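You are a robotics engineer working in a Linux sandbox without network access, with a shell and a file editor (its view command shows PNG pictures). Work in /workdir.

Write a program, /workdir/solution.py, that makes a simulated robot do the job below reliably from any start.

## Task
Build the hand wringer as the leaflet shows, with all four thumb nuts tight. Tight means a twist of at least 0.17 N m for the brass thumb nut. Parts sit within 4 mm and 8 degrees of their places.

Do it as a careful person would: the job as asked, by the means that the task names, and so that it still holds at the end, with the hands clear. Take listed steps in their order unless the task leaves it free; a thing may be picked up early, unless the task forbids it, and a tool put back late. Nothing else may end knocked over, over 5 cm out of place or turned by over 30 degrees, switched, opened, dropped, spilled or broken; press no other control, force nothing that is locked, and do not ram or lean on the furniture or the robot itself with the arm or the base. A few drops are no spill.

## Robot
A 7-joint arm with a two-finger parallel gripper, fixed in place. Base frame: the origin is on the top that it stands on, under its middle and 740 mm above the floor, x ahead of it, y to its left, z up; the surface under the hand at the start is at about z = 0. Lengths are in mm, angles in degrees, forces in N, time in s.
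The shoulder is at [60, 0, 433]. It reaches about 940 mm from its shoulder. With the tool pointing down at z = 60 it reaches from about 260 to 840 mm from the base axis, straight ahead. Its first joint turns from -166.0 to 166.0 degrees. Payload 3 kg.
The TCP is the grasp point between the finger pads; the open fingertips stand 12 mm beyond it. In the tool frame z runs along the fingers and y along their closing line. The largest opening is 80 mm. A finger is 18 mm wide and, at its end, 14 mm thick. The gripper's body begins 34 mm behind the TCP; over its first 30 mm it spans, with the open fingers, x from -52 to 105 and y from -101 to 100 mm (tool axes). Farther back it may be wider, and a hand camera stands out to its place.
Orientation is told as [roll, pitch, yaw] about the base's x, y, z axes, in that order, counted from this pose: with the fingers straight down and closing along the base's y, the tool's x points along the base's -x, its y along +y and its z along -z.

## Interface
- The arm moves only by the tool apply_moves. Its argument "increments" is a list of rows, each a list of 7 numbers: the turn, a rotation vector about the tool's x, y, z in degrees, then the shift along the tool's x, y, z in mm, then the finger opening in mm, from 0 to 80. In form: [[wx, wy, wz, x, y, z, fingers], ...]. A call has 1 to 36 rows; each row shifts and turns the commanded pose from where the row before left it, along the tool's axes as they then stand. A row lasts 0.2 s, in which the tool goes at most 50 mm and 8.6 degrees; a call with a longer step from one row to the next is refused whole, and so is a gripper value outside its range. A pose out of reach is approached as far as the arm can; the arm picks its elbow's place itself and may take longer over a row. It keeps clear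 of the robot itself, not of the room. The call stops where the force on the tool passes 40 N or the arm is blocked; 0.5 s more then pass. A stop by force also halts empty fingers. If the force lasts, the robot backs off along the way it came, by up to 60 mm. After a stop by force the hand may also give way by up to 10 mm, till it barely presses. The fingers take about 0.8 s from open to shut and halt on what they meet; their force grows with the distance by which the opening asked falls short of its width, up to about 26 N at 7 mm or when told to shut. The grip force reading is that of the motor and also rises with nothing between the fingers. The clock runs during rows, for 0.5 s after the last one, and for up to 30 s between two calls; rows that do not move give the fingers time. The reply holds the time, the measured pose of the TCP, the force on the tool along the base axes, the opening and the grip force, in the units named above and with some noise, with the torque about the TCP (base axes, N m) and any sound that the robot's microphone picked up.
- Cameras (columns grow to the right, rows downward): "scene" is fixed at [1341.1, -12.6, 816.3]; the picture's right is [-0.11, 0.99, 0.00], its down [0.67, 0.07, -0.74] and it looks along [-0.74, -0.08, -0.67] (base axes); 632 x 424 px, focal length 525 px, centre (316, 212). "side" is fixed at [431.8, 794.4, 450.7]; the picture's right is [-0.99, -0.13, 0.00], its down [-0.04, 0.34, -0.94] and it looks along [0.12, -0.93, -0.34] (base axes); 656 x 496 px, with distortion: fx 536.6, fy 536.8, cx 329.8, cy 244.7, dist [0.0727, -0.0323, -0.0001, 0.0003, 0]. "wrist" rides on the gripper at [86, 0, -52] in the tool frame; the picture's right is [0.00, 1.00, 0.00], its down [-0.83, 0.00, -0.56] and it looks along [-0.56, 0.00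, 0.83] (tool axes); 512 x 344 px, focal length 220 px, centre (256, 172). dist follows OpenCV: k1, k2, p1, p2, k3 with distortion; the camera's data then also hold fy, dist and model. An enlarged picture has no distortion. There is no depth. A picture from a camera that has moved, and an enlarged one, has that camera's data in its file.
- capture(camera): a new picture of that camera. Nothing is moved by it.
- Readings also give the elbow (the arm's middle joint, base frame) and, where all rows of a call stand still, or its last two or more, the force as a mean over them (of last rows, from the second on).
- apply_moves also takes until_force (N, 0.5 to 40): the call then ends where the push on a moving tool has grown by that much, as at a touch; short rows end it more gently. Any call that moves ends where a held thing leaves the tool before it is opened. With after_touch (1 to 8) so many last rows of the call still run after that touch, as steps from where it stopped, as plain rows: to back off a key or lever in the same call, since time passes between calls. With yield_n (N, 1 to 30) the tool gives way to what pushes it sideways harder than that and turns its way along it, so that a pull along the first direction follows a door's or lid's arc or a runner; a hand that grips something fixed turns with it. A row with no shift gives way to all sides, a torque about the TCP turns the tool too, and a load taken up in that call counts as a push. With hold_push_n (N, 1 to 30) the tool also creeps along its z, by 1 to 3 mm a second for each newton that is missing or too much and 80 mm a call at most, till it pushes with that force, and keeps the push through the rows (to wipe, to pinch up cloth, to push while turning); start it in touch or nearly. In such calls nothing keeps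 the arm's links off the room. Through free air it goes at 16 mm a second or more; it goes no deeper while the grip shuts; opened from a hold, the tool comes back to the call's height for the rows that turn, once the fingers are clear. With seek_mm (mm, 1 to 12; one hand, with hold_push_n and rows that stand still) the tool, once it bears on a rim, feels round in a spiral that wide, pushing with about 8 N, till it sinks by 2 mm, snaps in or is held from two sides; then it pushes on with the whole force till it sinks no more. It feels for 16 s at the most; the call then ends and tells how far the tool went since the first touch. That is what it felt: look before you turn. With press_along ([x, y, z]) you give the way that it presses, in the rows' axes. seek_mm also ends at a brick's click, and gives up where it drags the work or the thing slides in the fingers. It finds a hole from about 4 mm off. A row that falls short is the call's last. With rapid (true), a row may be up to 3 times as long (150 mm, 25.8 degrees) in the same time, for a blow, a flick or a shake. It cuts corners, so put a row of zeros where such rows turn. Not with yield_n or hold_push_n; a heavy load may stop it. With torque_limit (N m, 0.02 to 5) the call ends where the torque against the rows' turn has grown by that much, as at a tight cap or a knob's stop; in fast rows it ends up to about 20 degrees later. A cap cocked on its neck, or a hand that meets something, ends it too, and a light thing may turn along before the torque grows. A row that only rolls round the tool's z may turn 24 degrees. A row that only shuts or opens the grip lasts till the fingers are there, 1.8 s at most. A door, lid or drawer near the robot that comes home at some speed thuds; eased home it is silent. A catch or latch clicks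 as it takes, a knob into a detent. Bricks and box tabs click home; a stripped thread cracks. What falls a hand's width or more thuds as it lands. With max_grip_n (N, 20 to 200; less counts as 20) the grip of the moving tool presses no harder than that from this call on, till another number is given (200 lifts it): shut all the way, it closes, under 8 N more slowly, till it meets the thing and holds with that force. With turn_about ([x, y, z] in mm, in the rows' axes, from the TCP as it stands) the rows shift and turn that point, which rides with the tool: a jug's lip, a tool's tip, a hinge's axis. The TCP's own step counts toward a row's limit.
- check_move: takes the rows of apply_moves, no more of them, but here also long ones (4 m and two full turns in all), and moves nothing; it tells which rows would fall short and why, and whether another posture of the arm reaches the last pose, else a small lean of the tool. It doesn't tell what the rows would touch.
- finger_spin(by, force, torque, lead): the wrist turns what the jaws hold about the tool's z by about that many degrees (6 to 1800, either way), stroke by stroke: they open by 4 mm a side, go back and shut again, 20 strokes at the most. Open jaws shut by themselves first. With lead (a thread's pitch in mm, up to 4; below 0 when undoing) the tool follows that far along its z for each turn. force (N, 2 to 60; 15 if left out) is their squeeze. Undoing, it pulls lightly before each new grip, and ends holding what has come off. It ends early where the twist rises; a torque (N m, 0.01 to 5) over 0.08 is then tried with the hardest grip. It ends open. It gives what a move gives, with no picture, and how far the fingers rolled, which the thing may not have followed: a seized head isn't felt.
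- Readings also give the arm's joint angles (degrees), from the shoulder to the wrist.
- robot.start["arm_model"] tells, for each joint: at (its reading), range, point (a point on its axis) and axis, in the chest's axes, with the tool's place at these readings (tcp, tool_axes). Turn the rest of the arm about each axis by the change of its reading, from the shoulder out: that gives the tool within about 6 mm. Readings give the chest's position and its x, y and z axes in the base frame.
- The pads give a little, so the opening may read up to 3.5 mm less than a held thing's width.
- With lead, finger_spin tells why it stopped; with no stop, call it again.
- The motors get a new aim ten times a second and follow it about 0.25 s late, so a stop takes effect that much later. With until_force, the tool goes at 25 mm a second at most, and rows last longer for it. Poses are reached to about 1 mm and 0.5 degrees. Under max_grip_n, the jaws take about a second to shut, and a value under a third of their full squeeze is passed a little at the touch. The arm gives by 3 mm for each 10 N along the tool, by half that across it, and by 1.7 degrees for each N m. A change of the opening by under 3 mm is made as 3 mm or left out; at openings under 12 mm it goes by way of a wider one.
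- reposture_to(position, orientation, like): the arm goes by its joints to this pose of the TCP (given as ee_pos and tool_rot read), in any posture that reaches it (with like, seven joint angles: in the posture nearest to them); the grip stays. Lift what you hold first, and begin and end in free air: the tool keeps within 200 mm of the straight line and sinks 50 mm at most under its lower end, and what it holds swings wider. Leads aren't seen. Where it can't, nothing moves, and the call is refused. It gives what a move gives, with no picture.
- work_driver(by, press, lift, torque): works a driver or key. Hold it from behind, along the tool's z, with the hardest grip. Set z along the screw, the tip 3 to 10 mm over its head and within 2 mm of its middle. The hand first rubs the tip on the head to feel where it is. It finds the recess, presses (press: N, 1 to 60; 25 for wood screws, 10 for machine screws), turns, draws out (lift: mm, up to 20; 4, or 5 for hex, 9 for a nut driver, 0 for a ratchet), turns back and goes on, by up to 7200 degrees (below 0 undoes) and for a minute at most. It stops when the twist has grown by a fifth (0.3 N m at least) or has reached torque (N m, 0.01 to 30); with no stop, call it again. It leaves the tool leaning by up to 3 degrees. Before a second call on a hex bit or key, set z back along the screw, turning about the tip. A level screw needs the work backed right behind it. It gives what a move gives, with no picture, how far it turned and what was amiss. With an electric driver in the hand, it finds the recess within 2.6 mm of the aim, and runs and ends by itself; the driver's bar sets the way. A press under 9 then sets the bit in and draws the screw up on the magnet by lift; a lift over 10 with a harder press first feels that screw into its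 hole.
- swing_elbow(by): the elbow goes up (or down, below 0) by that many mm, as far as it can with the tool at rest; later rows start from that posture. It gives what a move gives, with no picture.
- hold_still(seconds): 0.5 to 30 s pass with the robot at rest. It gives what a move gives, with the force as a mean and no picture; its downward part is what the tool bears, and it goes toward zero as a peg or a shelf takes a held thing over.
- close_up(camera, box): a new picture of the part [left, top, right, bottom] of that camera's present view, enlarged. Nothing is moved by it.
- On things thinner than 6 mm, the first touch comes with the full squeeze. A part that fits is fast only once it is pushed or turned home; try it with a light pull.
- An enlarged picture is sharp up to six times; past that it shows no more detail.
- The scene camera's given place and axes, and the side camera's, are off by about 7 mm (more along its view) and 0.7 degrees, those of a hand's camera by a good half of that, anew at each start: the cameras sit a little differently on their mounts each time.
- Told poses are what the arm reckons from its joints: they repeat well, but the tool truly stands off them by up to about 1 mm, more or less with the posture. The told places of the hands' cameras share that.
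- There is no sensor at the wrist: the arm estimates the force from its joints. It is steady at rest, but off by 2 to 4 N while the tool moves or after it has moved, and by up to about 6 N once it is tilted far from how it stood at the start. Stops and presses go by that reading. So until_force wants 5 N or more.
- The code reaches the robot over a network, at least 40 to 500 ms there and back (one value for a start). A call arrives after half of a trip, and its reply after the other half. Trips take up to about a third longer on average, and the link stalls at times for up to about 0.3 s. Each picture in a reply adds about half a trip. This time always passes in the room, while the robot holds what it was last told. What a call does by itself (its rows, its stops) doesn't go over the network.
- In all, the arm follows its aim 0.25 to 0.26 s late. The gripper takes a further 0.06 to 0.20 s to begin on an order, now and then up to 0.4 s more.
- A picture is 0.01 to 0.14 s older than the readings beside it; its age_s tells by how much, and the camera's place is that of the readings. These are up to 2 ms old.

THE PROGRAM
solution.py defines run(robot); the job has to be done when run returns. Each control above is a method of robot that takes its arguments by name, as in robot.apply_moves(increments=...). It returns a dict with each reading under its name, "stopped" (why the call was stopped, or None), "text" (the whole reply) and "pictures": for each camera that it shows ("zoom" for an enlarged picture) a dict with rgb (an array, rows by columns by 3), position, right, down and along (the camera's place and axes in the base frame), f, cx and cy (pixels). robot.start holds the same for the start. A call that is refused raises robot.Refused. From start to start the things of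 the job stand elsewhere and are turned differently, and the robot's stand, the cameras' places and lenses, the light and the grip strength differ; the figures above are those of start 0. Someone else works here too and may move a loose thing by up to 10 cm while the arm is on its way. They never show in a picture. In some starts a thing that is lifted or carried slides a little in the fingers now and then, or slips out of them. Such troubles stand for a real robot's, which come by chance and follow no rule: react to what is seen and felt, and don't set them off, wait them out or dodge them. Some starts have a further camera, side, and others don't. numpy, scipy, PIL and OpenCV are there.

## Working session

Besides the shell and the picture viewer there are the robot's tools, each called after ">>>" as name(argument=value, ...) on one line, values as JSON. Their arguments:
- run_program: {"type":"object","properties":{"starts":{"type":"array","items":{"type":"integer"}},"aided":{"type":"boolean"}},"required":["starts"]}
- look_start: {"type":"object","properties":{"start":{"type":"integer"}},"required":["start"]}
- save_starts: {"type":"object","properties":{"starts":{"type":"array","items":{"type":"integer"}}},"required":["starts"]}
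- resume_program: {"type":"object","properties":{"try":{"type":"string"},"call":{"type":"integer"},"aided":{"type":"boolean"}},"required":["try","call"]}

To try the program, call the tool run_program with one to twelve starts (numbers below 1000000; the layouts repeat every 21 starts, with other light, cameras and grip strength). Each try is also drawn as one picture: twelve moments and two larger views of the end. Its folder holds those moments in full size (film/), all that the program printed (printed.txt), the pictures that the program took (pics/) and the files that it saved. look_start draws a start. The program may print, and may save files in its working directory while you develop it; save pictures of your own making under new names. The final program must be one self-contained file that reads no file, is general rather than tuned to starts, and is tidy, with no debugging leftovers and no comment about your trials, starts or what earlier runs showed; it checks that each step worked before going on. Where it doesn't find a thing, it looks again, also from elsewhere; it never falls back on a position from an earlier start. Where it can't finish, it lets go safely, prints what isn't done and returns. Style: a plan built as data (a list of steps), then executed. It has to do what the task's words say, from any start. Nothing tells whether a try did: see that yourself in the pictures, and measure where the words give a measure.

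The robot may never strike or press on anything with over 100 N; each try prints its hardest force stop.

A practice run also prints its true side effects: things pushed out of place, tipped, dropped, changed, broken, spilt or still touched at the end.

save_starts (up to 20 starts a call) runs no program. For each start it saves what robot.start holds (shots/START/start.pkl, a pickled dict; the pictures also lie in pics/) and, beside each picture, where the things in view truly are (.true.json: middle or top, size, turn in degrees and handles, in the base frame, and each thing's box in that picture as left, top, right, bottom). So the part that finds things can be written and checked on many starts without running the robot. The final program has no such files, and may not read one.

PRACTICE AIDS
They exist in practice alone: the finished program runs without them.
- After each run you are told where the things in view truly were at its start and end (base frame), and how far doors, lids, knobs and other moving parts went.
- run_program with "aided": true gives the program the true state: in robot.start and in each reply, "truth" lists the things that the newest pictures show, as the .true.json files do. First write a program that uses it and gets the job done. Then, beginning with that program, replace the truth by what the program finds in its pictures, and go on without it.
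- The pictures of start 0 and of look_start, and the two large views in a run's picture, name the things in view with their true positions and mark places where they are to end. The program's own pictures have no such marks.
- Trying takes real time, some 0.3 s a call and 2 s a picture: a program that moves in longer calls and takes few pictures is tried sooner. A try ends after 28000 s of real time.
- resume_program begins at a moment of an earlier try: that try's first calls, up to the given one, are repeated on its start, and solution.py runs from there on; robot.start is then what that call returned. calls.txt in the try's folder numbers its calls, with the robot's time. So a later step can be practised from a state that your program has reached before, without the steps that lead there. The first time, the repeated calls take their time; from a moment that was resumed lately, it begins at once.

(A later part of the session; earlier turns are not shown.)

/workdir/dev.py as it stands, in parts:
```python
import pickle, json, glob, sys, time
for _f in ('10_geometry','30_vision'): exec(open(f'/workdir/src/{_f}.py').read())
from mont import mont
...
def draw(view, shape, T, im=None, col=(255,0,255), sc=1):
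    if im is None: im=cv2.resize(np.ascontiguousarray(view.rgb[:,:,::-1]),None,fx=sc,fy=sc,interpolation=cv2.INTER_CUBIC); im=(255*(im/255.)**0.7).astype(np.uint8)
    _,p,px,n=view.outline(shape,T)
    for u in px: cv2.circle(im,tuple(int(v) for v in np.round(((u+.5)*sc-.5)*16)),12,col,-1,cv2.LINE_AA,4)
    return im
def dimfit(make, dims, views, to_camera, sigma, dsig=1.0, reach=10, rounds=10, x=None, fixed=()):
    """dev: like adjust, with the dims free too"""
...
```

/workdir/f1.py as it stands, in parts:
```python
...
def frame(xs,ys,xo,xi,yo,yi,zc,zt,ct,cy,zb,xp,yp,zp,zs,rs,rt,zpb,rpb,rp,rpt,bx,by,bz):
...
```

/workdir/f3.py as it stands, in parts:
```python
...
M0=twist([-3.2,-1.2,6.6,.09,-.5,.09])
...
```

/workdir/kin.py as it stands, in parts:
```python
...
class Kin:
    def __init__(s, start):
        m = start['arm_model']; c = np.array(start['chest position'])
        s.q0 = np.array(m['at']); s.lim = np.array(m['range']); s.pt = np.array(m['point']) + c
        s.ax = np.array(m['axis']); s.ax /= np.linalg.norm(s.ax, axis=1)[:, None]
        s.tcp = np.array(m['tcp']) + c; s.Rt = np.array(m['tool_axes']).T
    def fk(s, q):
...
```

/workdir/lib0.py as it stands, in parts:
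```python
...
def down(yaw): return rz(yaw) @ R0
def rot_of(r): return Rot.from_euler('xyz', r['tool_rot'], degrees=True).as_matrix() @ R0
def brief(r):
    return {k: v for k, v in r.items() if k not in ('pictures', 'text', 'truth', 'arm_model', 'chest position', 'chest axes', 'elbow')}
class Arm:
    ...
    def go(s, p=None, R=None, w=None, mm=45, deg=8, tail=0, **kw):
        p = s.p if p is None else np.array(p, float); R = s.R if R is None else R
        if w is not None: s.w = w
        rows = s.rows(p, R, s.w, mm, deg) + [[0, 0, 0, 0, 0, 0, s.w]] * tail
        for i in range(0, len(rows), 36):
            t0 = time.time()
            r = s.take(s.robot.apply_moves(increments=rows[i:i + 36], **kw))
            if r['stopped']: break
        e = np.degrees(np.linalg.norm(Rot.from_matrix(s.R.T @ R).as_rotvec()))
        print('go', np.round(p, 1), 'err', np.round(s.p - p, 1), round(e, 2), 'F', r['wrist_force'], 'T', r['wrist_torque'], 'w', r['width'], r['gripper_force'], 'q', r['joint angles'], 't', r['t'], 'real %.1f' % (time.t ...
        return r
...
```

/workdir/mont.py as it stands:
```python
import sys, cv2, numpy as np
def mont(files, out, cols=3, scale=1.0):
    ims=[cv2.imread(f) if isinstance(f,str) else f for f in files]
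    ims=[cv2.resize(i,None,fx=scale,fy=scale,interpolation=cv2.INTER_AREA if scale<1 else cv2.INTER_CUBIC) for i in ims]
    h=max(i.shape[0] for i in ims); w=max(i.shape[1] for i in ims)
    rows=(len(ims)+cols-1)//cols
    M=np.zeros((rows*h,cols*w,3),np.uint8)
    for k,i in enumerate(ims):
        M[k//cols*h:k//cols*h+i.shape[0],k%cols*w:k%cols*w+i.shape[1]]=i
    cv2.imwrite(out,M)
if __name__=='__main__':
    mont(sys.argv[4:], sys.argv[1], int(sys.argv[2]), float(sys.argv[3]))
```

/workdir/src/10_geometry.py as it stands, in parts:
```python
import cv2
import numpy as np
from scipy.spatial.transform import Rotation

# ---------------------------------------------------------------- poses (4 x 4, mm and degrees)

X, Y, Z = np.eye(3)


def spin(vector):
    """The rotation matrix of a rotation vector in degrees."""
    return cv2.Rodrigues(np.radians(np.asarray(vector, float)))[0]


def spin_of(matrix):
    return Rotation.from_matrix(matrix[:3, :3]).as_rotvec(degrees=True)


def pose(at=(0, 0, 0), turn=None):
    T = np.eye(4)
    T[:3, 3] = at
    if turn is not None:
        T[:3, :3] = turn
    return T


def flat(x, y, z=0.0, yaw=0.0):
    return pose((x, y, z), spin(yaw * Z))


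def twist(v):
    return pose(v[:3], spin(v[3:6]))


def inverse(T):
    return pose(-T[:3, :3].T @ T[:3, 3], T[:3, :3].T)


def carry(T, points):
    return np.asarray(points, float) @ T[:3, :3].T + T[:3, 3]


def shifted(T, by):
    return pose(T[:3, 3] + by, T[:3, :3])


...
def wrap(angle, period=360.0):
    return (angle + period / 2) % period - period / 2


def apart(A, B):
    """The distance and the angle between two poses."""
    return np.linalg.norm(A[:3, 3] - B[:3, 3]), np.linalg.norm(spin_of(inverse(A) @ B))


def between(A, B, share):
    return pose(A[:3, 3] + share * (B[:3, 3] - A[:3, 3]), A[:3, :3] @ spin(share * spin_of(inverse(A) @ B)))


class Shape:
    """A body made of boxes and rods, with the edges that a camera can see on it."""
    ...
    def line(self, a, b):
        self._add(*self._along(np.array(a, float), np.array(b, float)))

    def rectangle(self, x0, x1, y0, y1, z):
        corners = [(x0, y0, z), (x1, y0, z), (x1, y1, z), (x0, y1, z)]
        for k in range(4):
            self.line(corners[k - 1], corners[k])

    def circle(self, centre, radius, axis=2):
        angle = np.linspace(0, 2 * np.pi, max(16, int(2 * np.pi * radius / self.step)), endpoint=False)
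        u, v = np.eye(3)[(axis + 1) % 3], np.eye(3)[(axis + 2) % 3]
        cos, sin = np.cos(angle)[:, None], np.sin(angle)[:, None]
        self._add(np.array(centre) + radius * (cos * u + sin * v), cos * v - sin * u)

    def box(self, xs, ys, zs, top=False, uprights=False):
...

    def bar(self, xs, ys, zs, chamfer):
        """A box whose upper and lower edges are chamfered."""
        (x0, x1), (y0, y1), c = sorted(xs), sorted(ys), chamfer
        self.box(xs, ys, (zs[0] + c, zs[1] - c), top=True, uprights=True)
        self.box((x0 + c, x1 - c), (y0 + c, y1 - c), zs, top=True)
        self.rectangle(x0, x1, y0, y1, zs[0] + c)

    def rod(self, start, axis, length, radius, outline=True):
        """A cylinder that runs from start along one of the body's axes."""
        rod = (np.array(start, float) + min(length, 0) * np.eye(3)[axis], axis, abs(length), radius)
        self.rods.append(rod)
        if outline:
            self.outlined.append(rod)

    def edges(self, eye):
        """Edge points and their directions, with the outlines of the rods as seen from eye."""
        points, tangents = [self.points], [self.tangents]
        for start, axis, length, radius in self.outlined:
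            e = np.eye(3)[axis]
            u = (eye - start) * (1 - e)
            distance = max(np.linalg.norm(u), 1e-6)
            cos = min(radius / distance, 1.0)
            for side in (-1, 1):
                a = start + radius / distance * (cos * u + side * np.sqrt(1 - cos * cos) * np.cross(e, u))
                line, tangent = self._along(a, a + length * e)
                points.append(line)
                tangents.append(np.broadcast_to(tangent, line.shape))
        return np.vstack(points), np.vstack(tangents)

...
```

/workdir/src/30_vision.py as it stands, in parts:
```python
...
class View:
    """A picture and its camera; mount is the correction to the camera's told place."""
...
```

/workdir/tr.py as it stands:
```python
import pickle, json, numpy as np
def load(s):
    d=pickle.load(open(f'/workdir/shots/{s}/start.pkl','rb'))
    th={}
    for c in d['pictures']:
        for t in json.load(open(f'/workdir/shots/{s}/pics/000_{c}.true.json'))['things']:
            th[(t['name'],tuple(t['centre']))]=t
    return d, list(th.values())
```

View /workdir/v/b.png

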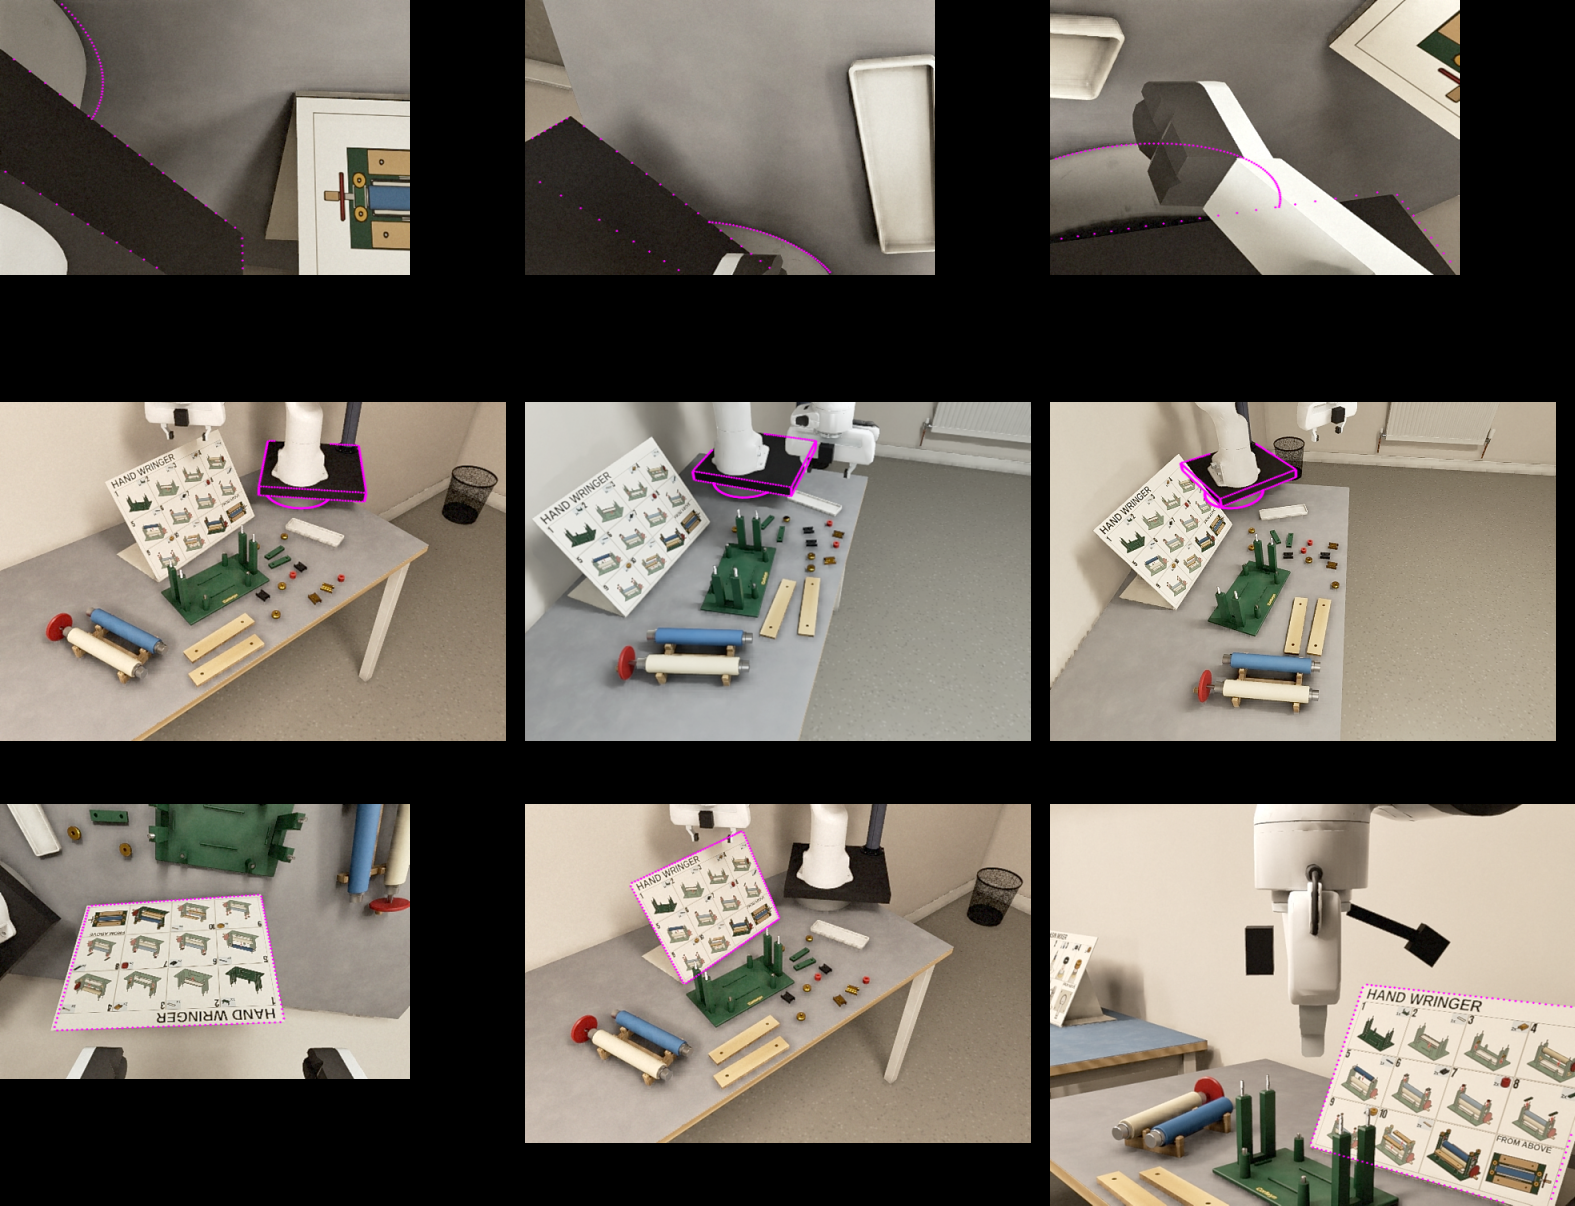

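View /workdir/v/a.png

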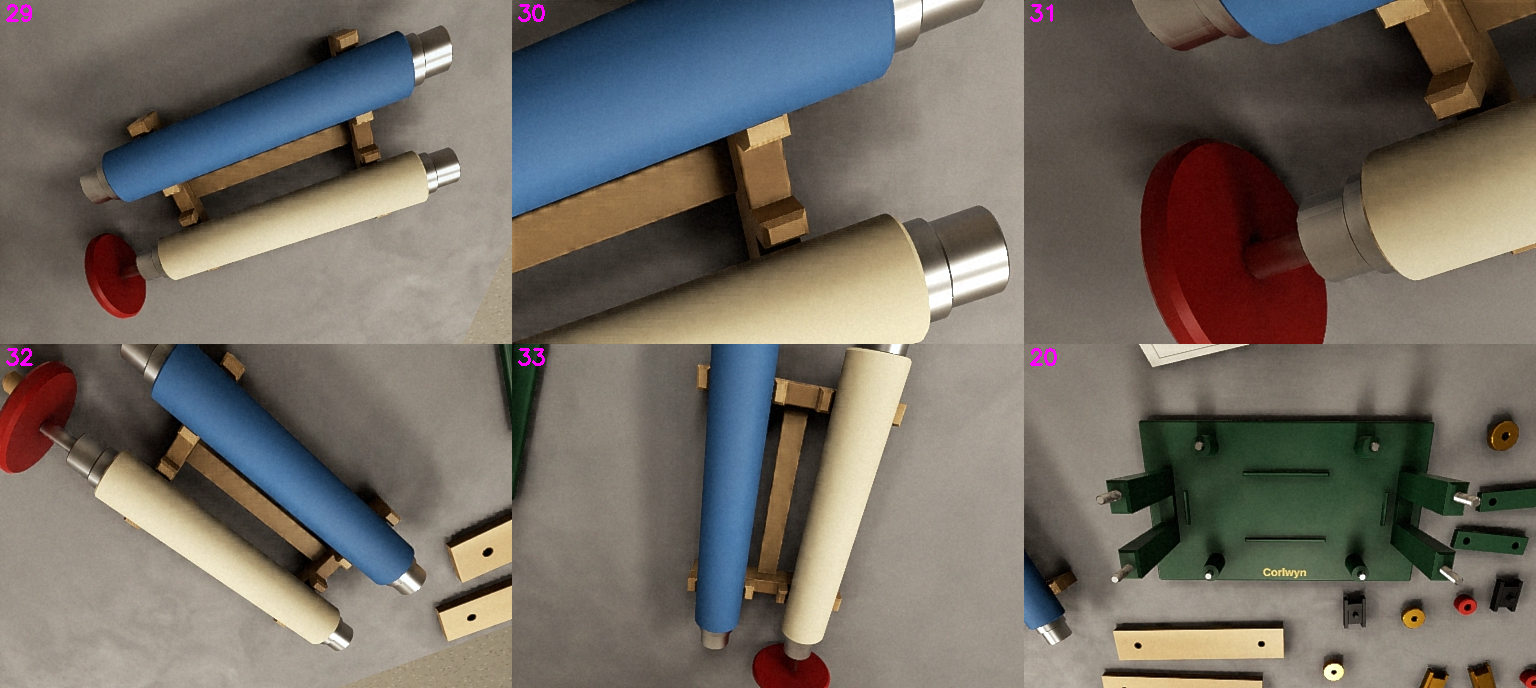

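```bash
cd /workdir && cat > f7.py <<'EOF'
from f3 import *
L5=pickle.load(open('runs/005_start0/log.pkl','rb')); L4=pickle.load(open('runs/004_start0/log.pkl','rb'))
F0=flat(529.2,-206.7,0,135.53)
def ribs(xl,y0,y1,h,x0,x1,ys,zs,zb):
    s=Shape(1.5); s.box((-132,132),(-75,75),(0,zb))
    for a in (-1,1):
        s.box((-xl,xl),(a*y0,a*y1),(zb,h),top=True); s.box((a*x0,a*x1),(-ys,ys),(zb,h),top=True)
        s.box((a*105,a*119),(-12.4,12.4),(10,zs),top=True)
        s.line((a*105,-34,zb),(a*105,34,zb))
        for b in (-1,1): s.box((a*105,a*119),(b*12.4,b*34),(10,124))
    return s
views=[View(l['pic'],M0) for l in L5[20:29]+L4[:6]]; grp=[0,0,0,1,1,1,2,2,2,3,3,3,4,5,6]
def tc(x,k): g=grp[k]; return inverse(views[k].camera@twist(x[6*g:6*g+6]))@F0
x,S=dimfit(ribs,dict(xl=40,y0=29,y1=32,h=14,x0=93,x1=96,ys=15,zs=20,zb=10),views,tc,[.15,.15,.15,.02,.02,.02]*7,reach=8,dsig=2)
ims=[draw(views[k],S,tc(x,k)) for k in (0,1,4,10)]
def rack(x0,x1,y0,y1,h,hb):
    s=Shape(1.5)
    for c in (0,72):
        s.rod((-96,c,40),0,192,18,False)
        for a in (-1,1):
            for b in (-1,1): s.box((a*x0,a*x1),(c+b*y0,c+b*y1),(0,h),top=True,uprights=True)
    for a in (-1,1): s.box((a*x0,a*x1),(-y0,72+y0),(0,hb),top=True)
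    return s
views=[View(l['pic'],M0) for l in L5[29:34]]
def tc(x,k): return inverse(views[k].camera)@flat(736.9+x[0],-385.6+x[1],0,-113.4+x[2])
x,S=dimfit(rack,dict(x0=64,x1=76,y0=20,y1=26,h=34,hb=22),views,tc,[1,1,.5],reach=14,dsig=4)
ims+=[draw(views[k],S,tc(x,k)) for k in (1,4)]
mont(ims,'v/a.png',3,1)
EOF
python3 f7.py
```

```text
xl=40.24(0.32) y0=30.23(0.13) y1=30.89(0.13) h=13.11(0.39) x0=92.42(0.10) x1=96.11(0.10) ys=15.05(0.13) zs=19.67(0.18) zb=10.20(0.22)
[(0.82, 0.48), (0.83, 0.7), (0.84, 0.25), (0.79, 0.53), (0.86, 0.47), (0.81, 0.47), (0.85, 0.42), (0.67, 0.49), (0.72, 0.43), (0.81, 0.56), (0.87, 0.53), (0.86, 0.38), (0.83, 0.67), (0.76, 0.5), (0.91, 0.62)]
x0=63.74(0.08) x1=75.67(0.10) y0=18.99(0.11) y1=26.00(0.07) h=34.69(0.25) hb=22.87(0.42)
[(0.74, 0.66), (0.67, 0.59), (0.75, 0.69), (0.74, 0.58), (0.77, 0.61)]
```

View /workdir/v/a.png

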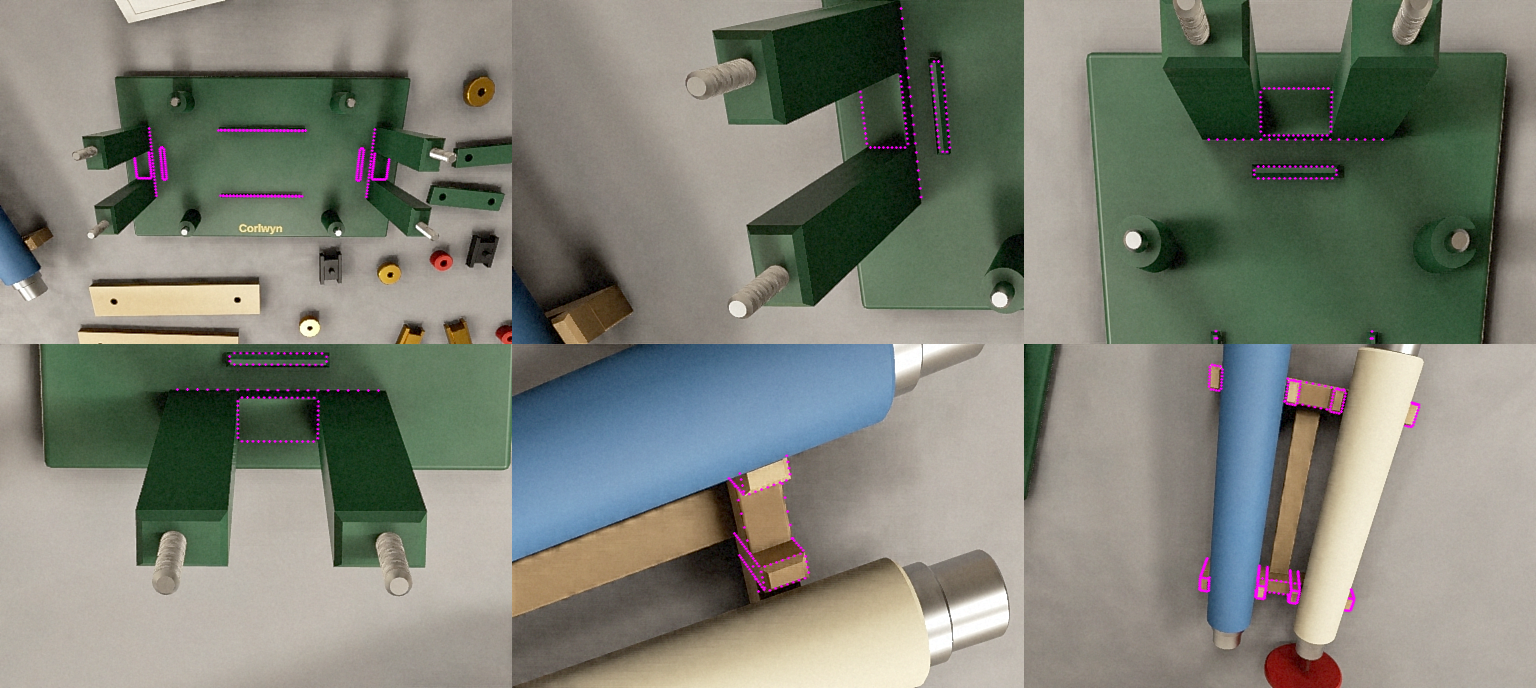

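```bash
cd /workdir
cat > f8.py <<'EOF'
from f3 import *
from f1 import frame
L5=pickle.load(open('runs/005_start0/log.pkl','rb')); L4=pickle.load(open('runs/004_start0/log.pkl','rb'))
F0=flat(529.2,-206.7,0,135.53)
D=dict(xs=112,ys=25,xo=119,xi=105,yo=34,yi=12.4,zc=122,zt=125,ct=1.7,cy=2,zb=10,xp=70,yp=54,zp=57,zs=20,rs=3.0,rt=2.0,zpb=48,rpb=8.01,rp=3.5,rpt=2.6,bx=131.6,by=74.6,bz=8.8)
views=[View(l['pic'],M0) for l in L5[20:29]+L4[:6]]; grp=[0,0,0,1,1,1,2,2,2,3,3,3,4,5,6]
def tc(x,k): g=grp[k]; return inverse(views[k].camera@twist(x[6*g:6*g+6]))@F0
x,S=dimfit(frame,D,views,tc,[.4,.4,.4,.06,.06,.06]*7,reach=5,dsig=.7,fixed=('xs','ys','zb'))
print(x.reshape(-1,6))
mont([draw(views[k],S,tc(x,k),sc=1.5) for k in (4,10)],'v/a.png',2,1)
EOF
python3 f8.py
```

```text
xo=118.99(0.06) xi=105.02(0.04) yo=33.97(0.03) yi=12.42(0.02) zc=121.96(0.13) zt=125.19(0.13) ct=1.66(0.03) cy=1.70(0.06) xp=69.99(0.05) yp=54.08(0.05) zp=57.08(0.27) zs=19.74(0.22) rs=3.00(0.03) rt=2.03(0.03) zpb=47.98(0.27) rpb=8.18(0.03) rp=3.46(0.09) rpt=2.63(0.05) bx=131.70(0.12) by=74.68(0.10) bz=8.54(0.36)
[(0.82, 0.44), (0.87, 0.4), (0.8, 0.4), (0.75, 0.52), (0.8, 0.38), (0.85, 0.45), (0.77, 0.5), (0.79, 0.43), (0.73, 0.46), (0.72, 0.53), (0.89, 0.4), (0.8, 0.44), (0.76, 0.55), (0.76, 0.51), (0.73, 0.52)]
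[[-0.08  0.03  0.32 -0.01  0.03 -0.03]
 [-0.3  -0.06 -0.35 -0.01 -0.02  0.  ]
 [ 0.12 -0.03 -0.24 -0.01 -0.    0.04]
 [ 0.14  0.19  0.1   0.    0.   -0.01]
 [ 0.12 -0.07 -0.01  0.01  0.    0.01]
 [ 0.13  0.26  0.08  0.    0.   -0.01]
 [-0.04  0.03  0.11  0.   -0.02 -0.01]]
```

View /workdir/v/a.png

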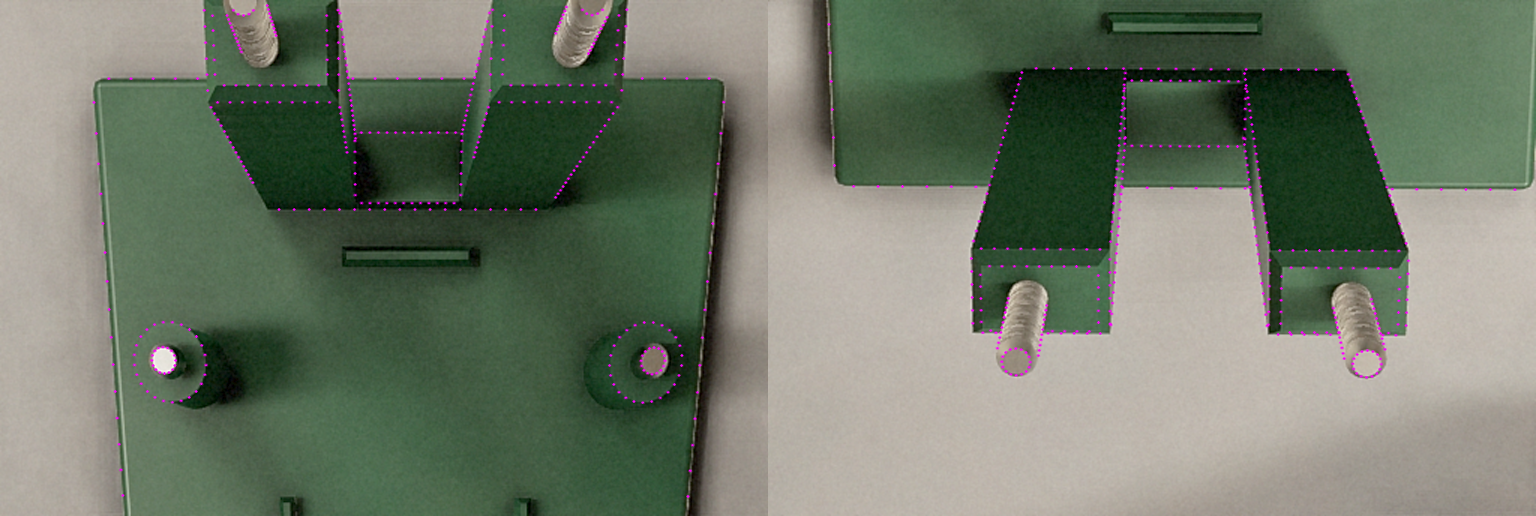

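```bash
cd /workdir && python3 - <<'EOF'
s=open('src/10_geometry.py').read()
s=s.replace('''import cv2
import numpy as np
from scipy.spatial.transform import Rotation
''','''"""Builds the hand wringer that the leaflet shows.

Every part is a small model of boxes and rods. The models are fitted to the wrist camera's pictures to
find the parts, on the table and in the jaws, and they keep the arm's moves clear of everything.
"""
import functools
import itertools
from dataclasses import dataclass
from typing import NamedTuple

import cv2
import numpy as np
from scipy.spatial.transform import Rotation
''')
s=s.replace('''X, Y, Z = np.eye(3)
''','''X, Y, Z = np.eye(3)
DOWN = np.diag([-1.0, 1.0, -1.0])
''')
old=s[s.index('    def bar(self'):s.index('    def rod(self')]
s=s.replace(old,'''    def bar(self, xs, ys, zs, inset, drop):
        """A box whose upper and lower edges are chamfered."""
        (x0, x1), (y0, y1) = sorted(xs), sorted(ys)
        self.box(xs, ys, (zs[0] + drop, zs[1] - drop), top=True, uprights=True)
        self.box((x0 + inset, x1 - inset), (y0 + inset, y1 - inset), zs, top=True)
        self.rectangle(x0, x1, y0, y1, zs[0] + drop)

''')
s=s.replace('''    def edges(self, eye):''','''    @functools.cached_property
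    def skin(self):
        """Points spread over the body's surfaces."""
        def spread(low, high):
            return np.linspace(low, high, int(np.clip((high - low) / 3.5 + 2, 2, 36)))

        points = []
        for low, high in self.boxes:
            grid = np.stack(np.meshgrid(*map(spread, low, high)), -1).reshape(-1, 3)
            points.append(grid[((grid == low) | (grid == high)).any(1)])
        for start, axis, length, radius in self.rods:
            u, v, w = np.roll(np.eye(3), -axis - 1, 0)
            angle = spread(0, 2 * np.pi * radius)[:, None] / radius
            ring = radius * (np.cos(angle) * u + np.sin(angle) * v)
            points += [start + ring + h * w for h in spread(0, length)]
            points += [start + ring / 2 + h * w for h in (0, length)]
        return np.vstack(points)

    @functools.cached_property
    def corners(self):
        """The corners of the box round the whole body."""
        return np.array(list(itertools.product(*zip(self.skin.min(0), self.skin.max(0)))))

    def edges(self, eye):''')
open('src/10_geometry.py','w').write(s)
EOF
cat > src/20_parts.py <<'EOF'


# ---------------------------------------------------------------- the parts, the hand and the furniture

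SIDES = (-1, 1)
STUD_TOP = 150.0
ROLLER_PITCH = 72.0


def frame_shape():
    s = Shape(2.0)
    s.box((-132, 132), (-75, 75), (0, 8))
    s.box((-130, 130), (-73, 73), (8, 10))
    s.rectangle(-131.7, 131.7, -74.7, 74.7, 8.6)
    for a in SIDES:
        s.box((a * 105, a * 119), (-12.4, 12.4), (10, 20), top=True)
        s.line((a * 105, -34, 10), (a * 105, 34, 10))
        s.box((-40, 40), (a * 28.5, a * 32.5), (10, 14))
        s.box((a * 92.5, a * 96.5), (-15, 15), (10, 14))
        for b in SIDES:
            s.box((a * 105, a * 119), (b * 12.4, b * 34), (10, 122), top=True, uprights=True)
            s.box((a * 106.7, a * 117.3), (b * 14.1, b * 32.3), (121, 125.2), top=True)
            s.rod((a * 112, b * 25, 125.2), 2, 22.8, 3.0)
            s.rod((a * 112, b * 25, 147), 2, 3, 2.0, outline=False)
            s.circle((a * 112, b * 25, STUD_TOP), 2.0)
            s.rod((a * 70, b * 54, 10), 2, 38, 8.1)
            s.circle((a * 70, b * 54, 48), 8.1)
            s.rod((a * 70, b * 54, 48), 2, 7, 3.5)
            s.rod((a * 70, b * 54, 54), 2, 3, 2.6, outline=False)
            s.circle((a * 70, b * 54, 57), 2.6)
    return s


def tray_shape():
    s = Shape(2.0)
    s.box((-90, 90), (-26, 26), (0, 3))
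    for a in SIDES:
        s.box((a * 89, a * 92), (-26, 26), (1.5, 13))
        s.box((-90, 90), (a * 25, a * 28), (1.5, 13))
        for x, y, z in ((91.7, 27.7, 13.3), (89.2, 25.2, 13.6), (91.7, 27.7, 1.0)):
            s.line((a * x, -21, z), (a * x, 21, z))
            s.line((-85, a * y, z), (85, a * y, z))
    return s


def block_shape(upper):
    s = Shape(1.0)
    s.bar((-7.45, 7.45), (-12, 12), (0, 14), 0.45, 0.7)
    for a in SIDES:
        s.bar((a * 7.45, a * 11.4), (-17, 17), (3, 14) if upper else (0, 11), 0.45, 0.7)
    if upper:
        s.rod((0, 0, 14), 2, 6.5, 2.95)
        s.circle((0, 0, 22), 2.25)
    return s


def roller_shape(crank):
    s = Shape(2.0)
    s.rod((-96, 0, 0), 0, 192, 18)
    for a in SIDES:
        s.circle((a * 96, 0, 0), 18, axis=0)
        for start, end, radius in ((97, 104, 14), (104, 118.5, 12)):
            s.rod((a * start, 0, 0), 0, a * (end - start), radius)
            s.circle((a * end, 0, 0), radius, axis=0)
    if crank:
        s.rod((119, 0, 0), 0, 21, 5)
        s.rod((142, 0, 0), 0, 4, 36)
        s.rod((148, 0, -26), 0, 28, 7, outline=False)
        for x, radius in ((140, 34), (142, 36), (146, 36)):
            s.circle((x, 0, 0), radius, axis=0)
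    return s


def ring_shape(radius, height, chamfer, hole):
    s = Shape(1.0)
    s.rod((0, 0, chamfer), 2, height - 2 * chamfer, radius)
    s.rod((0, 0, 0), 2, height, radius - chamfer, outline=False)
    for r, z in ((radius, chamfer), (radius, height - chamfer), (radius - chamfer, height), (hole, height)):
        s.circle((0, 0, z), r)
    return s


def plate_shape(x, y, holes, radius):
    s = Shape(1.5)
    s.box((-x, x), (-y, y), (0.3, 9.9), top=True, uprights=True)
    s.rectangle(-x, x, -y, y, 0.3)
    for a in SIDES:
        s.circle((*(a * np.array(holes)), 10), radius)
    return s


def rack_shape():
    s = Shape()
    s.box((-64, 64), (-8, 8), (0, 12))
    for a in SIDES:
        s.box((a * 64, a * 76), (-62, 62), (0, 22))
        for y in (-62, -17, 10, 55):
            s.box((a * 64, a * 76), (y, y + 7), (22, 35))
    return s


def leaflet_shape():
    """A leaning sheet on a prop; y runs back from its lower edge."""
    s = Shape(5.0)
    corners = [(-210, 0, 2), (210, 0, 2), (210, 151, 263), (-210, 151, 263)]
    for k in range(4):
        s.line(corners[k - 1], corners[k])
    for y in range(0, 150, 10):
        s.box((-210, 210), (y + 10, y + 22), (1.74 * y, 1.74 * y + 17))
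    s.box((-210, 210), (150, 165), (0, 260))
    return s


def stand_shape():
    """The robot's own foot and column."""
    s = Shape()
    s.box((-190, 149), (-130, 216), (66, 101))
    s.box((-100, 132), (-95, 95), (101, 125))
    for x, z, length, radius in ((0, 0, 12, 122), (0, 12, 54, 110), (60, 101, 140, 72), (60, 241, 260, 64)):
        s.rod((x, 0, z), 2, length, radius, outline=False)
    return s


@functools.lru_cache(None)
def hand_shape(opening):
    """The gripper with its camera and the wrist, in the tool's frame."""
    s = Shape()
    for a in SIDES:
        for inner, outer, z0, z1 in ((0, 14, -6, 12), (8, 18, -10, -5), (10, 21, -14, -10), (12, 24, -18, -14),
                                     (14, 26.5, -34, -18)):
            s.box((-9, 9), (a * (opening / 2 + inner), a * (opening / 2 + outer)), (z0, z1))
    for xs, half, zs in (((-19, 19), 101, (-48, -34)), ((-25, 25), 103, (-140, -48)), ((-32, 32), 35, (-100, -62)),
                         ((-53, -31), 16, (-93, -56)), ((24, 80), 8, (-106, -68)),
                         ((74, 106), 16, (-64, -43)), ((78, 118), 16, (-90, -58))):
        s.box(xs, (-half, half), zs)
    s.rod((0, 0, -100), 2, -180, 50, outline=False)
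    return s


class Grip(NamedTuple):
    tool: np.ndarray
    width: float
    pitch: float
    cost: float


def grips(width, yaws, tips, pitches=(0, 15, -15, 30, 45), shifts=(0,), rolls=(0,), cost=0.0):
    """Ways to hold a part, the first of each choice being the best.

    The finger tips stand at the height tips; pitch raises the camera's side, and shift moves the
    jaws toward that side.
    """
    found = []
    for yaw, pitch, shift, roll in itertools.product(yaws, pitches, shifts, rolls):
        height = tips + 12 * np.cos(np.radians(pitch)) + 6 * abs(np.sin(np.radians(pitch)))
        tool = flat(0, 0, 0, yaw) @ twist((0, 0, 0, roll, 0, 0)) @ pose((-shift, 0, height), DOWN @ spin(pitch * Y))
        found.append(Grip(tool, width, pitch, cost + abs(pitch - pitches[0]) + abs(shift - shifts[0]) + 2 * abs(roll)))
    return found


@dataclass(eq=False)
class Kind:
    """period is the turn after which a part looks the same (0 if round); it lies at the height rest."""
    name: str
    shape: Shape
    colour: str = ""
    period: float = 180
    grips: tuple = ()
    rest: float = 0.0


ALONG, ACROSS, ROUND = (0, 180), (90, -90), range(0, 360, 15)
LEANS = (0, 8, -8, 14, -14)

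FRAME = Kind("frame", frame_shape(), "green")
RACK = Kind("rack", rack_shape())
LEAFLET = Kind("leaflet", leaflet_shape(), period=360)
STAND = Kind("stand", stand_shape())
TRAY = Kind("drip tray", tray_shape(), "white", 180, grips(56, ALONG, 5.5, (20, 30, 10), (0, 20, -20, 50, -50, 70, -70)))
LOWER_BLOCK = Kind("lower block", block_shape(False), "brass", 180,
                   grips(22.8, ACROSS, 2.5) + grips(34, ALONG, 2.5, cost=20))
UPPER_BLOCK = Kind("upper block", block_shape(True), "black", 180,
                   grips(22.8, ACROSS, 6.5) + grips(34, ALONG, 4.5, cost=20))
CRANK_ROLLER = Kind("crank roller", roller_shape(True), "cream", 360,
                    grips(36, (180,), -10, (25,), (18,), LEANS) + grips(36, (0,), -10, (25,), (-10,), LEANS, 30), 40)
TOP_ROLLER = Kind("top roller", roller_shape(False), "blue", 180, grips(36, ALONG, -10, (25,), (8,), LEANS), 40)
BUFFER = Kind("rubber buffer", ring_shape(9.48, 16, 1.2, 4.46), "red", 0, grips(19, ROUND, 3.5))
YOKE = Kind("yoke", plate_shape(8.85, 35.9, (0, 25), 3.7), "green", 180,
            grips(18, ACROSS, 2.5) + grips(72, ALONG, 2.5, cost=40))
NUT = Kind("thumb nut", ring_shape(11.8, 14, 0.8, 3.45), "brass", 0, grips(23.5, ROUND, 3.5))
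BOARD = Kind("feed board", plate_shape(94.8, 18.85, (70, 0), 4.1), "wood", 180, grips(38, ALONG, 3.5, (0, 15), (0, 15, -15)))


@dataclass(eq=False)
class Thing:
    """A thing at its place; seat is its place on the frame, once it is built in."""
    kind: Kind
    place: np.ndarray
    seat: np.ndarray = None


class Setback(Exception):
    """A step went otherwise than planned."""
EOF
cat > src/40_arm.py <<'EOF'


# ---------------------------------------------------------------- the arm

class Arm:
    """The arm's kinematics, its readings and its moves."""

    def __init__(self, robot):
        self.robot = robot
        model, start = robot.start["arm_model"], robot.start
        chest = pose(start["chest position"], np.array(start["chest axes"], float).T)
        self.at, self.points = np.array(model["at"], float), carry(chest, model["point"])
        self.axes = np.array(model["axis"], float) @ chest[:3, :3].T
        self.axes /= np.linalg.norm(self.axes, axis=1, keepdims=True)
        self.end = chest @ pose(model["tcp"], Rotation.from_matrix(np.array(model["tool_axes"], float).T).as_matrix())
        self.low, self.high = np.array(model["range"], float).T + [[4], [-4]]
        self.low[3] = 42
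        self.opening = 80.0
        self.read(start)

    def read(self, reply):
        self.tool = pose(reply["ee_pos"], Rotation.from_euler("xyz", reply["tool_rot"], degrees=True).as_matrix() @ DOWN)
        self.joints, self.width = np.array(reply["joint angles"], float), reply["width"]
        self.reply = reply
        return reply["stopped"]

    def forward(self, joints):
        """The tool's pose at these joint angles, and a point and the direction of each joint's axis."""
        turn, shift = np.eye(3), np.zeros(3)
        points, axes = np.zeros((7, 3)), np.zeros((7, 3))
        for k in range(7):
            points[k], axes[k] = turn @ self.points[k] + shift, turn @ self.axes[k]
            turn = turn @ spin(self.axes[k] * (joints[k] - self.at[k]))
            shift = points[k] - turn @ self.points[k]
        return pose(shift, turn) @ self.end, points, axes

    def solve(self, goal, joints):
        """Joint angles near the given ones that reach the goal, or None."""
        def error(q):
            tool, points, axes = self.forward(q)
            turn = cv2.Rodrigues(goal[:3, :3] @ tool[:3, :3].T)[0].ravel()
            jacobian = np.radians(np.vstack([np.cross(axes, tool[:3, 3] - points).T, 300 * axes.T]))
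            return np.r_[goal[:3, 3] - tool[:3, 3], 300 * turn], jacobian

        q, damping, stiffness = np.clip(joints, self.low, self.high), 0.3, np.array([1, 1, 60, 1, 4, 1, 1.0])
        miss, jacobian = error(q)
        for _ in range(40):
            if miss @ miss < 0.01:
                return q
            free = np.ones(7)
            for _ in range(3):
                J = jacobian * free
                step = np.linalg.solve(J.T @ J + np.diag(damping * stiffness), J.T @ miss)
                stuck = ((q <= self.low) & (step < 0)) | ((q >= self.high) & (step > 0))
                if not stuck.any():
                    break
                free[stuck] = 0
            trial = np.clip(q + step * min(1, 25 / (np.abs(step).max() + 1e-9)), self.low, self.high)
            new_miss, new_jacobian = error(trial)
            if new_miss @ new_miss < 0.99 * miss @ miss:
                q, miss, jacobian, damping = trial, new_miss, new_jacobian, max(damping / 4, 1e-3)
            elif damping > 100:
                break
            else:
                damping *= 20
        return None

    def postures(self, goal):
        """Joint angles that reach the goal, those with the elbow upright first."""
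        wrist = carry(goal, (0, 0, -207)) - self.points[0]
        bearing = np.degrees(np.arctan2(wrist[1], wrist[0]))
        middle = (self.low[6] + self.high[6]) / 2
        roll = middle + wrap(bearing - np.degrees(np.arctan2(-goal[0, 1], goal[1, 1])) - middle)
        for elbow in (0, -30, 30):
            joints = self.solve(goal, np.array([bearing - 0.7 * elbow, 25, elbow, 115, 0, 40, roll]))
            if joints is not None and abs(joints[4]) < 100:
                yield joints

    def links(self, joints):
        """The tool's pose, and the centres of balls of LINK_RADIUS that cover the elbow and the forearm."""
        tool, points, axes = self.forward(joints)
        forearm = [points[4] - along * axes[4] for along in (0, 70, 140, 210, 280)]
        return tool, np.array([points[3], points[2], points[5] + 55 * axes[5], points[5] - 55 * axes[5], *forearm])

    def slide(self, goal, mm=40.0, opening=None, **options):
        """Moves the tool straight to the goal, mm a row; returns why it was stopped, if it was."""
        self.opening = self.opening if opening is None else float(opening)
        distance, angle = apart(self.tool, goal)
        count = int(max(distance / mm, angle / min(8, mm / 3))) + 1
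        poses = [between(self.tool, goal, k / count) for k in range(count + 1)]
        steps = [inverse(a) @ b for a, b in zip(poses, poses[1:])]
        rows = [[*spin_of(step).tolist(), *step[:3, 3].tolist(), self.opening] for step in steps]
        for k in range(0, count, 36):
            if self.read(self.robot.apply_moves(increments=rows[k:k + 36], **options)):
                break
        return self.reply["stopped"]

    def swing(self, joints):
        """Moves to a posture by the joints; returns why it was stopped, if it was."""
        goal = self.forward(joints)[0]
        angles = Rotation.from_matrix(goal[:3, :3] @ DOWN).as_euler("xyz", degrees=True)
        try:
            return self.read(self.robot.reposture_to(position=goal[:3, 3].tolist(), orientation=angles.tolist(),
                                                     like=joints.tolist()))
        except self.robot.Refused as refusal:
            return str(refusal)

    def jaws(self, opening):
        self.opening = float(opening)
        self.read(self.robot.apply_moves(increments=[[0, 0, 0, 0, 0, 0, self.opening]]))


# ---------------------------------------------------------------- what stands where, and ways between

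LINK_RADIUS = 66.0
HEADROOM = 795.0


class Scene:
    """The things that are known, and how far the arm keeps from them."""

    def __init__(self, arm):
        self.arm = arm
        self.things = [Thing(STAND, np.eye(4))]

    def all_of(self, kind):
        return [thing for thing in self.things if thing.kind is kind]

    def loose(self, kind):
        return [thing for thing in self.all_of(kind) if thing.seat is None]

    def gap(self, shape, place, skip=(), table=True):
        """How far a body keeps from the things and from the table, up to 30 mm."""
        gap = min(30.0, carry(place, shape.skin[::7])[:, 2].min()) if table else 30.0
        low, high = shape.corners[0] - 30, shape.corners[-1] + 30
        for thing in self.things:
            into = inverse(place) @ thing.place
            corners = carry(into, thing.kind.shape.corners)
            if thing in skip or (corners.max(0) < low).any() or (corners.min(0) > high).any():
                continue
            points = carry(into, thing.kind.shape.skin)
            points = points[((points > low) & (points < high)).all(1)]
            if len(points):
                gap = min(gap, shape.distance(points).min())
        return gap

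    def clearance(self, joints, opening, load=None, skip=()):
        """How far the arm, the hand and the load (a shape and its pose in the tool's frame) keep from everything."""
        tool, balls = self.arm.links(joints)
        gaps = [self.gap(hand_shape(round(opening)), tool, skip)]
        if load:
            gaps.append(self.gap(load[0], tool @ load[1], skip))
        gaps.append(STAND.shape.distance(balls[2:6]).min() - LINK_RADIUS + 12)
        for leaflet in self.all_of(LEAFLET):
            points = carry(inverse(leaflet.place), balls)
            gaps.append(LEAFLET.shape.distance(points).min() - LINK_RADIUS)
            gaps.append(np.maximum(-25 - points[:, 1], HEADROOM - points[:, 2]).min() - LINK_RADIUS)
            gaps.append(260 - points[:, 1].max() - LINK_RADIUS)
        return min(gaps)

    def route(self, goal, opening, load=None):
        """Postures by way of which the arm gets to the goal posture, well clear of everything."""
        arm = self.arm
        stops = [arm.joints, goal]
        for joints, height in itertools.product((arm.joints, (arm.joints + goal) / 2, goal), (210, 290, 370)):
            tool = arm.forward(joints)[0]
            outward = (tool[:3, 3] - arm.points[0]) * (1, 1, 0)
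            outward *= max(0, 320 / np.linalg.norm(outward) - 1)
            if tool[2, 3] < height + 40:
                stops.append(arm.solve(shifted(tool, outward + (height - tool[2, 3]) * Z), joints))
        stops = [joints for joints in stops if joints is not None]
        rooms = [self.clearance(joints, opening, load) for joints in stops]

        @functools.cache
        def leg_is_free(a, b):
            first, last = arm.forward(stops[a])[0][:3, 3], arm.forward(stops[b])[0][:3, 3]
            count = int(np.abs((stops[b] - stops[a]) * (1, 1, 1, 1, 0.6, 0.6, 0.4)).max() / 1.5) + 2
            for share in sorted(np.arange(1, count) / count, key=lambda s: abs(s - 0.5)):
                joints = stops[a] + share * (stops[b] - stops[a])
                at = arm.forward(joints)[0][:3, 3]
                gone = 1.5 * count * np.array([share, 1 - share])
                wanted = min(20, (np.array([rooms[a], rooms[b]]) - 2 + 0.7 * gone).min())
                if at[2] < min(first[2], last[2]) - 40 or self.clearance(joints, opening, load) < wanted:
                    return False
            return True

        def length(way):
            return sum(25 + np.linalg.norm((stops[b] - stops[a])[:4]) for a, b in zip(way, way[1:]))

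        vias = [k for k in range(2, len(stops)) if rooms[k] >= 20]
        ways = [(0, *via, 1) for count in range(3) for via in itertools.permutations(vias, count)]
        for way in sorted(ways, key=length):
            if all(leg_is_free(a, b) for a, b in zip(way, way[1:])):
                return [stops[k] for k in way[1:]]
        return None
EOF
sed -i "s/for _f in ('10_geometry','30_vision')/for _f in ('10_geometry','20_parts','30_vision','40_arm')/" dev.py
cat > t_v.py <<'EOF'
from dev import *
from tr import load
class R: start=load(0)[0]
a=Arm(R); print(apart(a.forward(a.joints)[0],a.tool))
for k in (FRAME,TRAY,CRANK_ROLLER,LEAFLET,STAND,NUT,BOARD): print(k.name,len(k.shape.skin),len(k.shape.points),len(k.grips))
print(len(hand_shape(80).skin))
t=time.time()
for r in (150,200,250,300,500,780,800,840,860):
    print(r,[q.round() for q in a.postures(pose((r,0,60),DOWN))][:2])
print(time.time()-t)
EOF
python3 t_v.py
```

```text
(np.float64(0.9303080658053191), np.float64(0.094633873354752))
frame 11696 1112 0
drip tray 2192 276 42
crank roller 2432 604 10
leaflet 13232 112 0
stand 11096 0 0
thumb nut 329 238 120
feed board 1048 286 12
11564
150 []
200 []
250 []
300 [array([ 20.,  37., -24., 170., -31., -28.,  28.]), array([-20.,  37.,  24., 170.,  31., -28., -28.])]
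500 [array([  0.,  35.,   0., 142.,   0.,   3.,  -0.]), array([ 32.,  39., -21., 136.,  64.,  15., -48.])]
780 [array([-0., 63.,  0., 76., -0., 41., -0.]), array([ 20.,  68., -27.,  75.,  36.,  46., -17.])]
800 [array([-0., 67.,  0., 68., -0., 45., -0.]), array([ 18.,  71., -27.,  67.,  35.,  50., -15.])]
840 [array([-0., 80.,  0., 44., -0., 57.,  0.]), array([ 12.,  83., -28.,  42.,  32.,  60.,  -9.])]
860 []
0.051886558532714844
```

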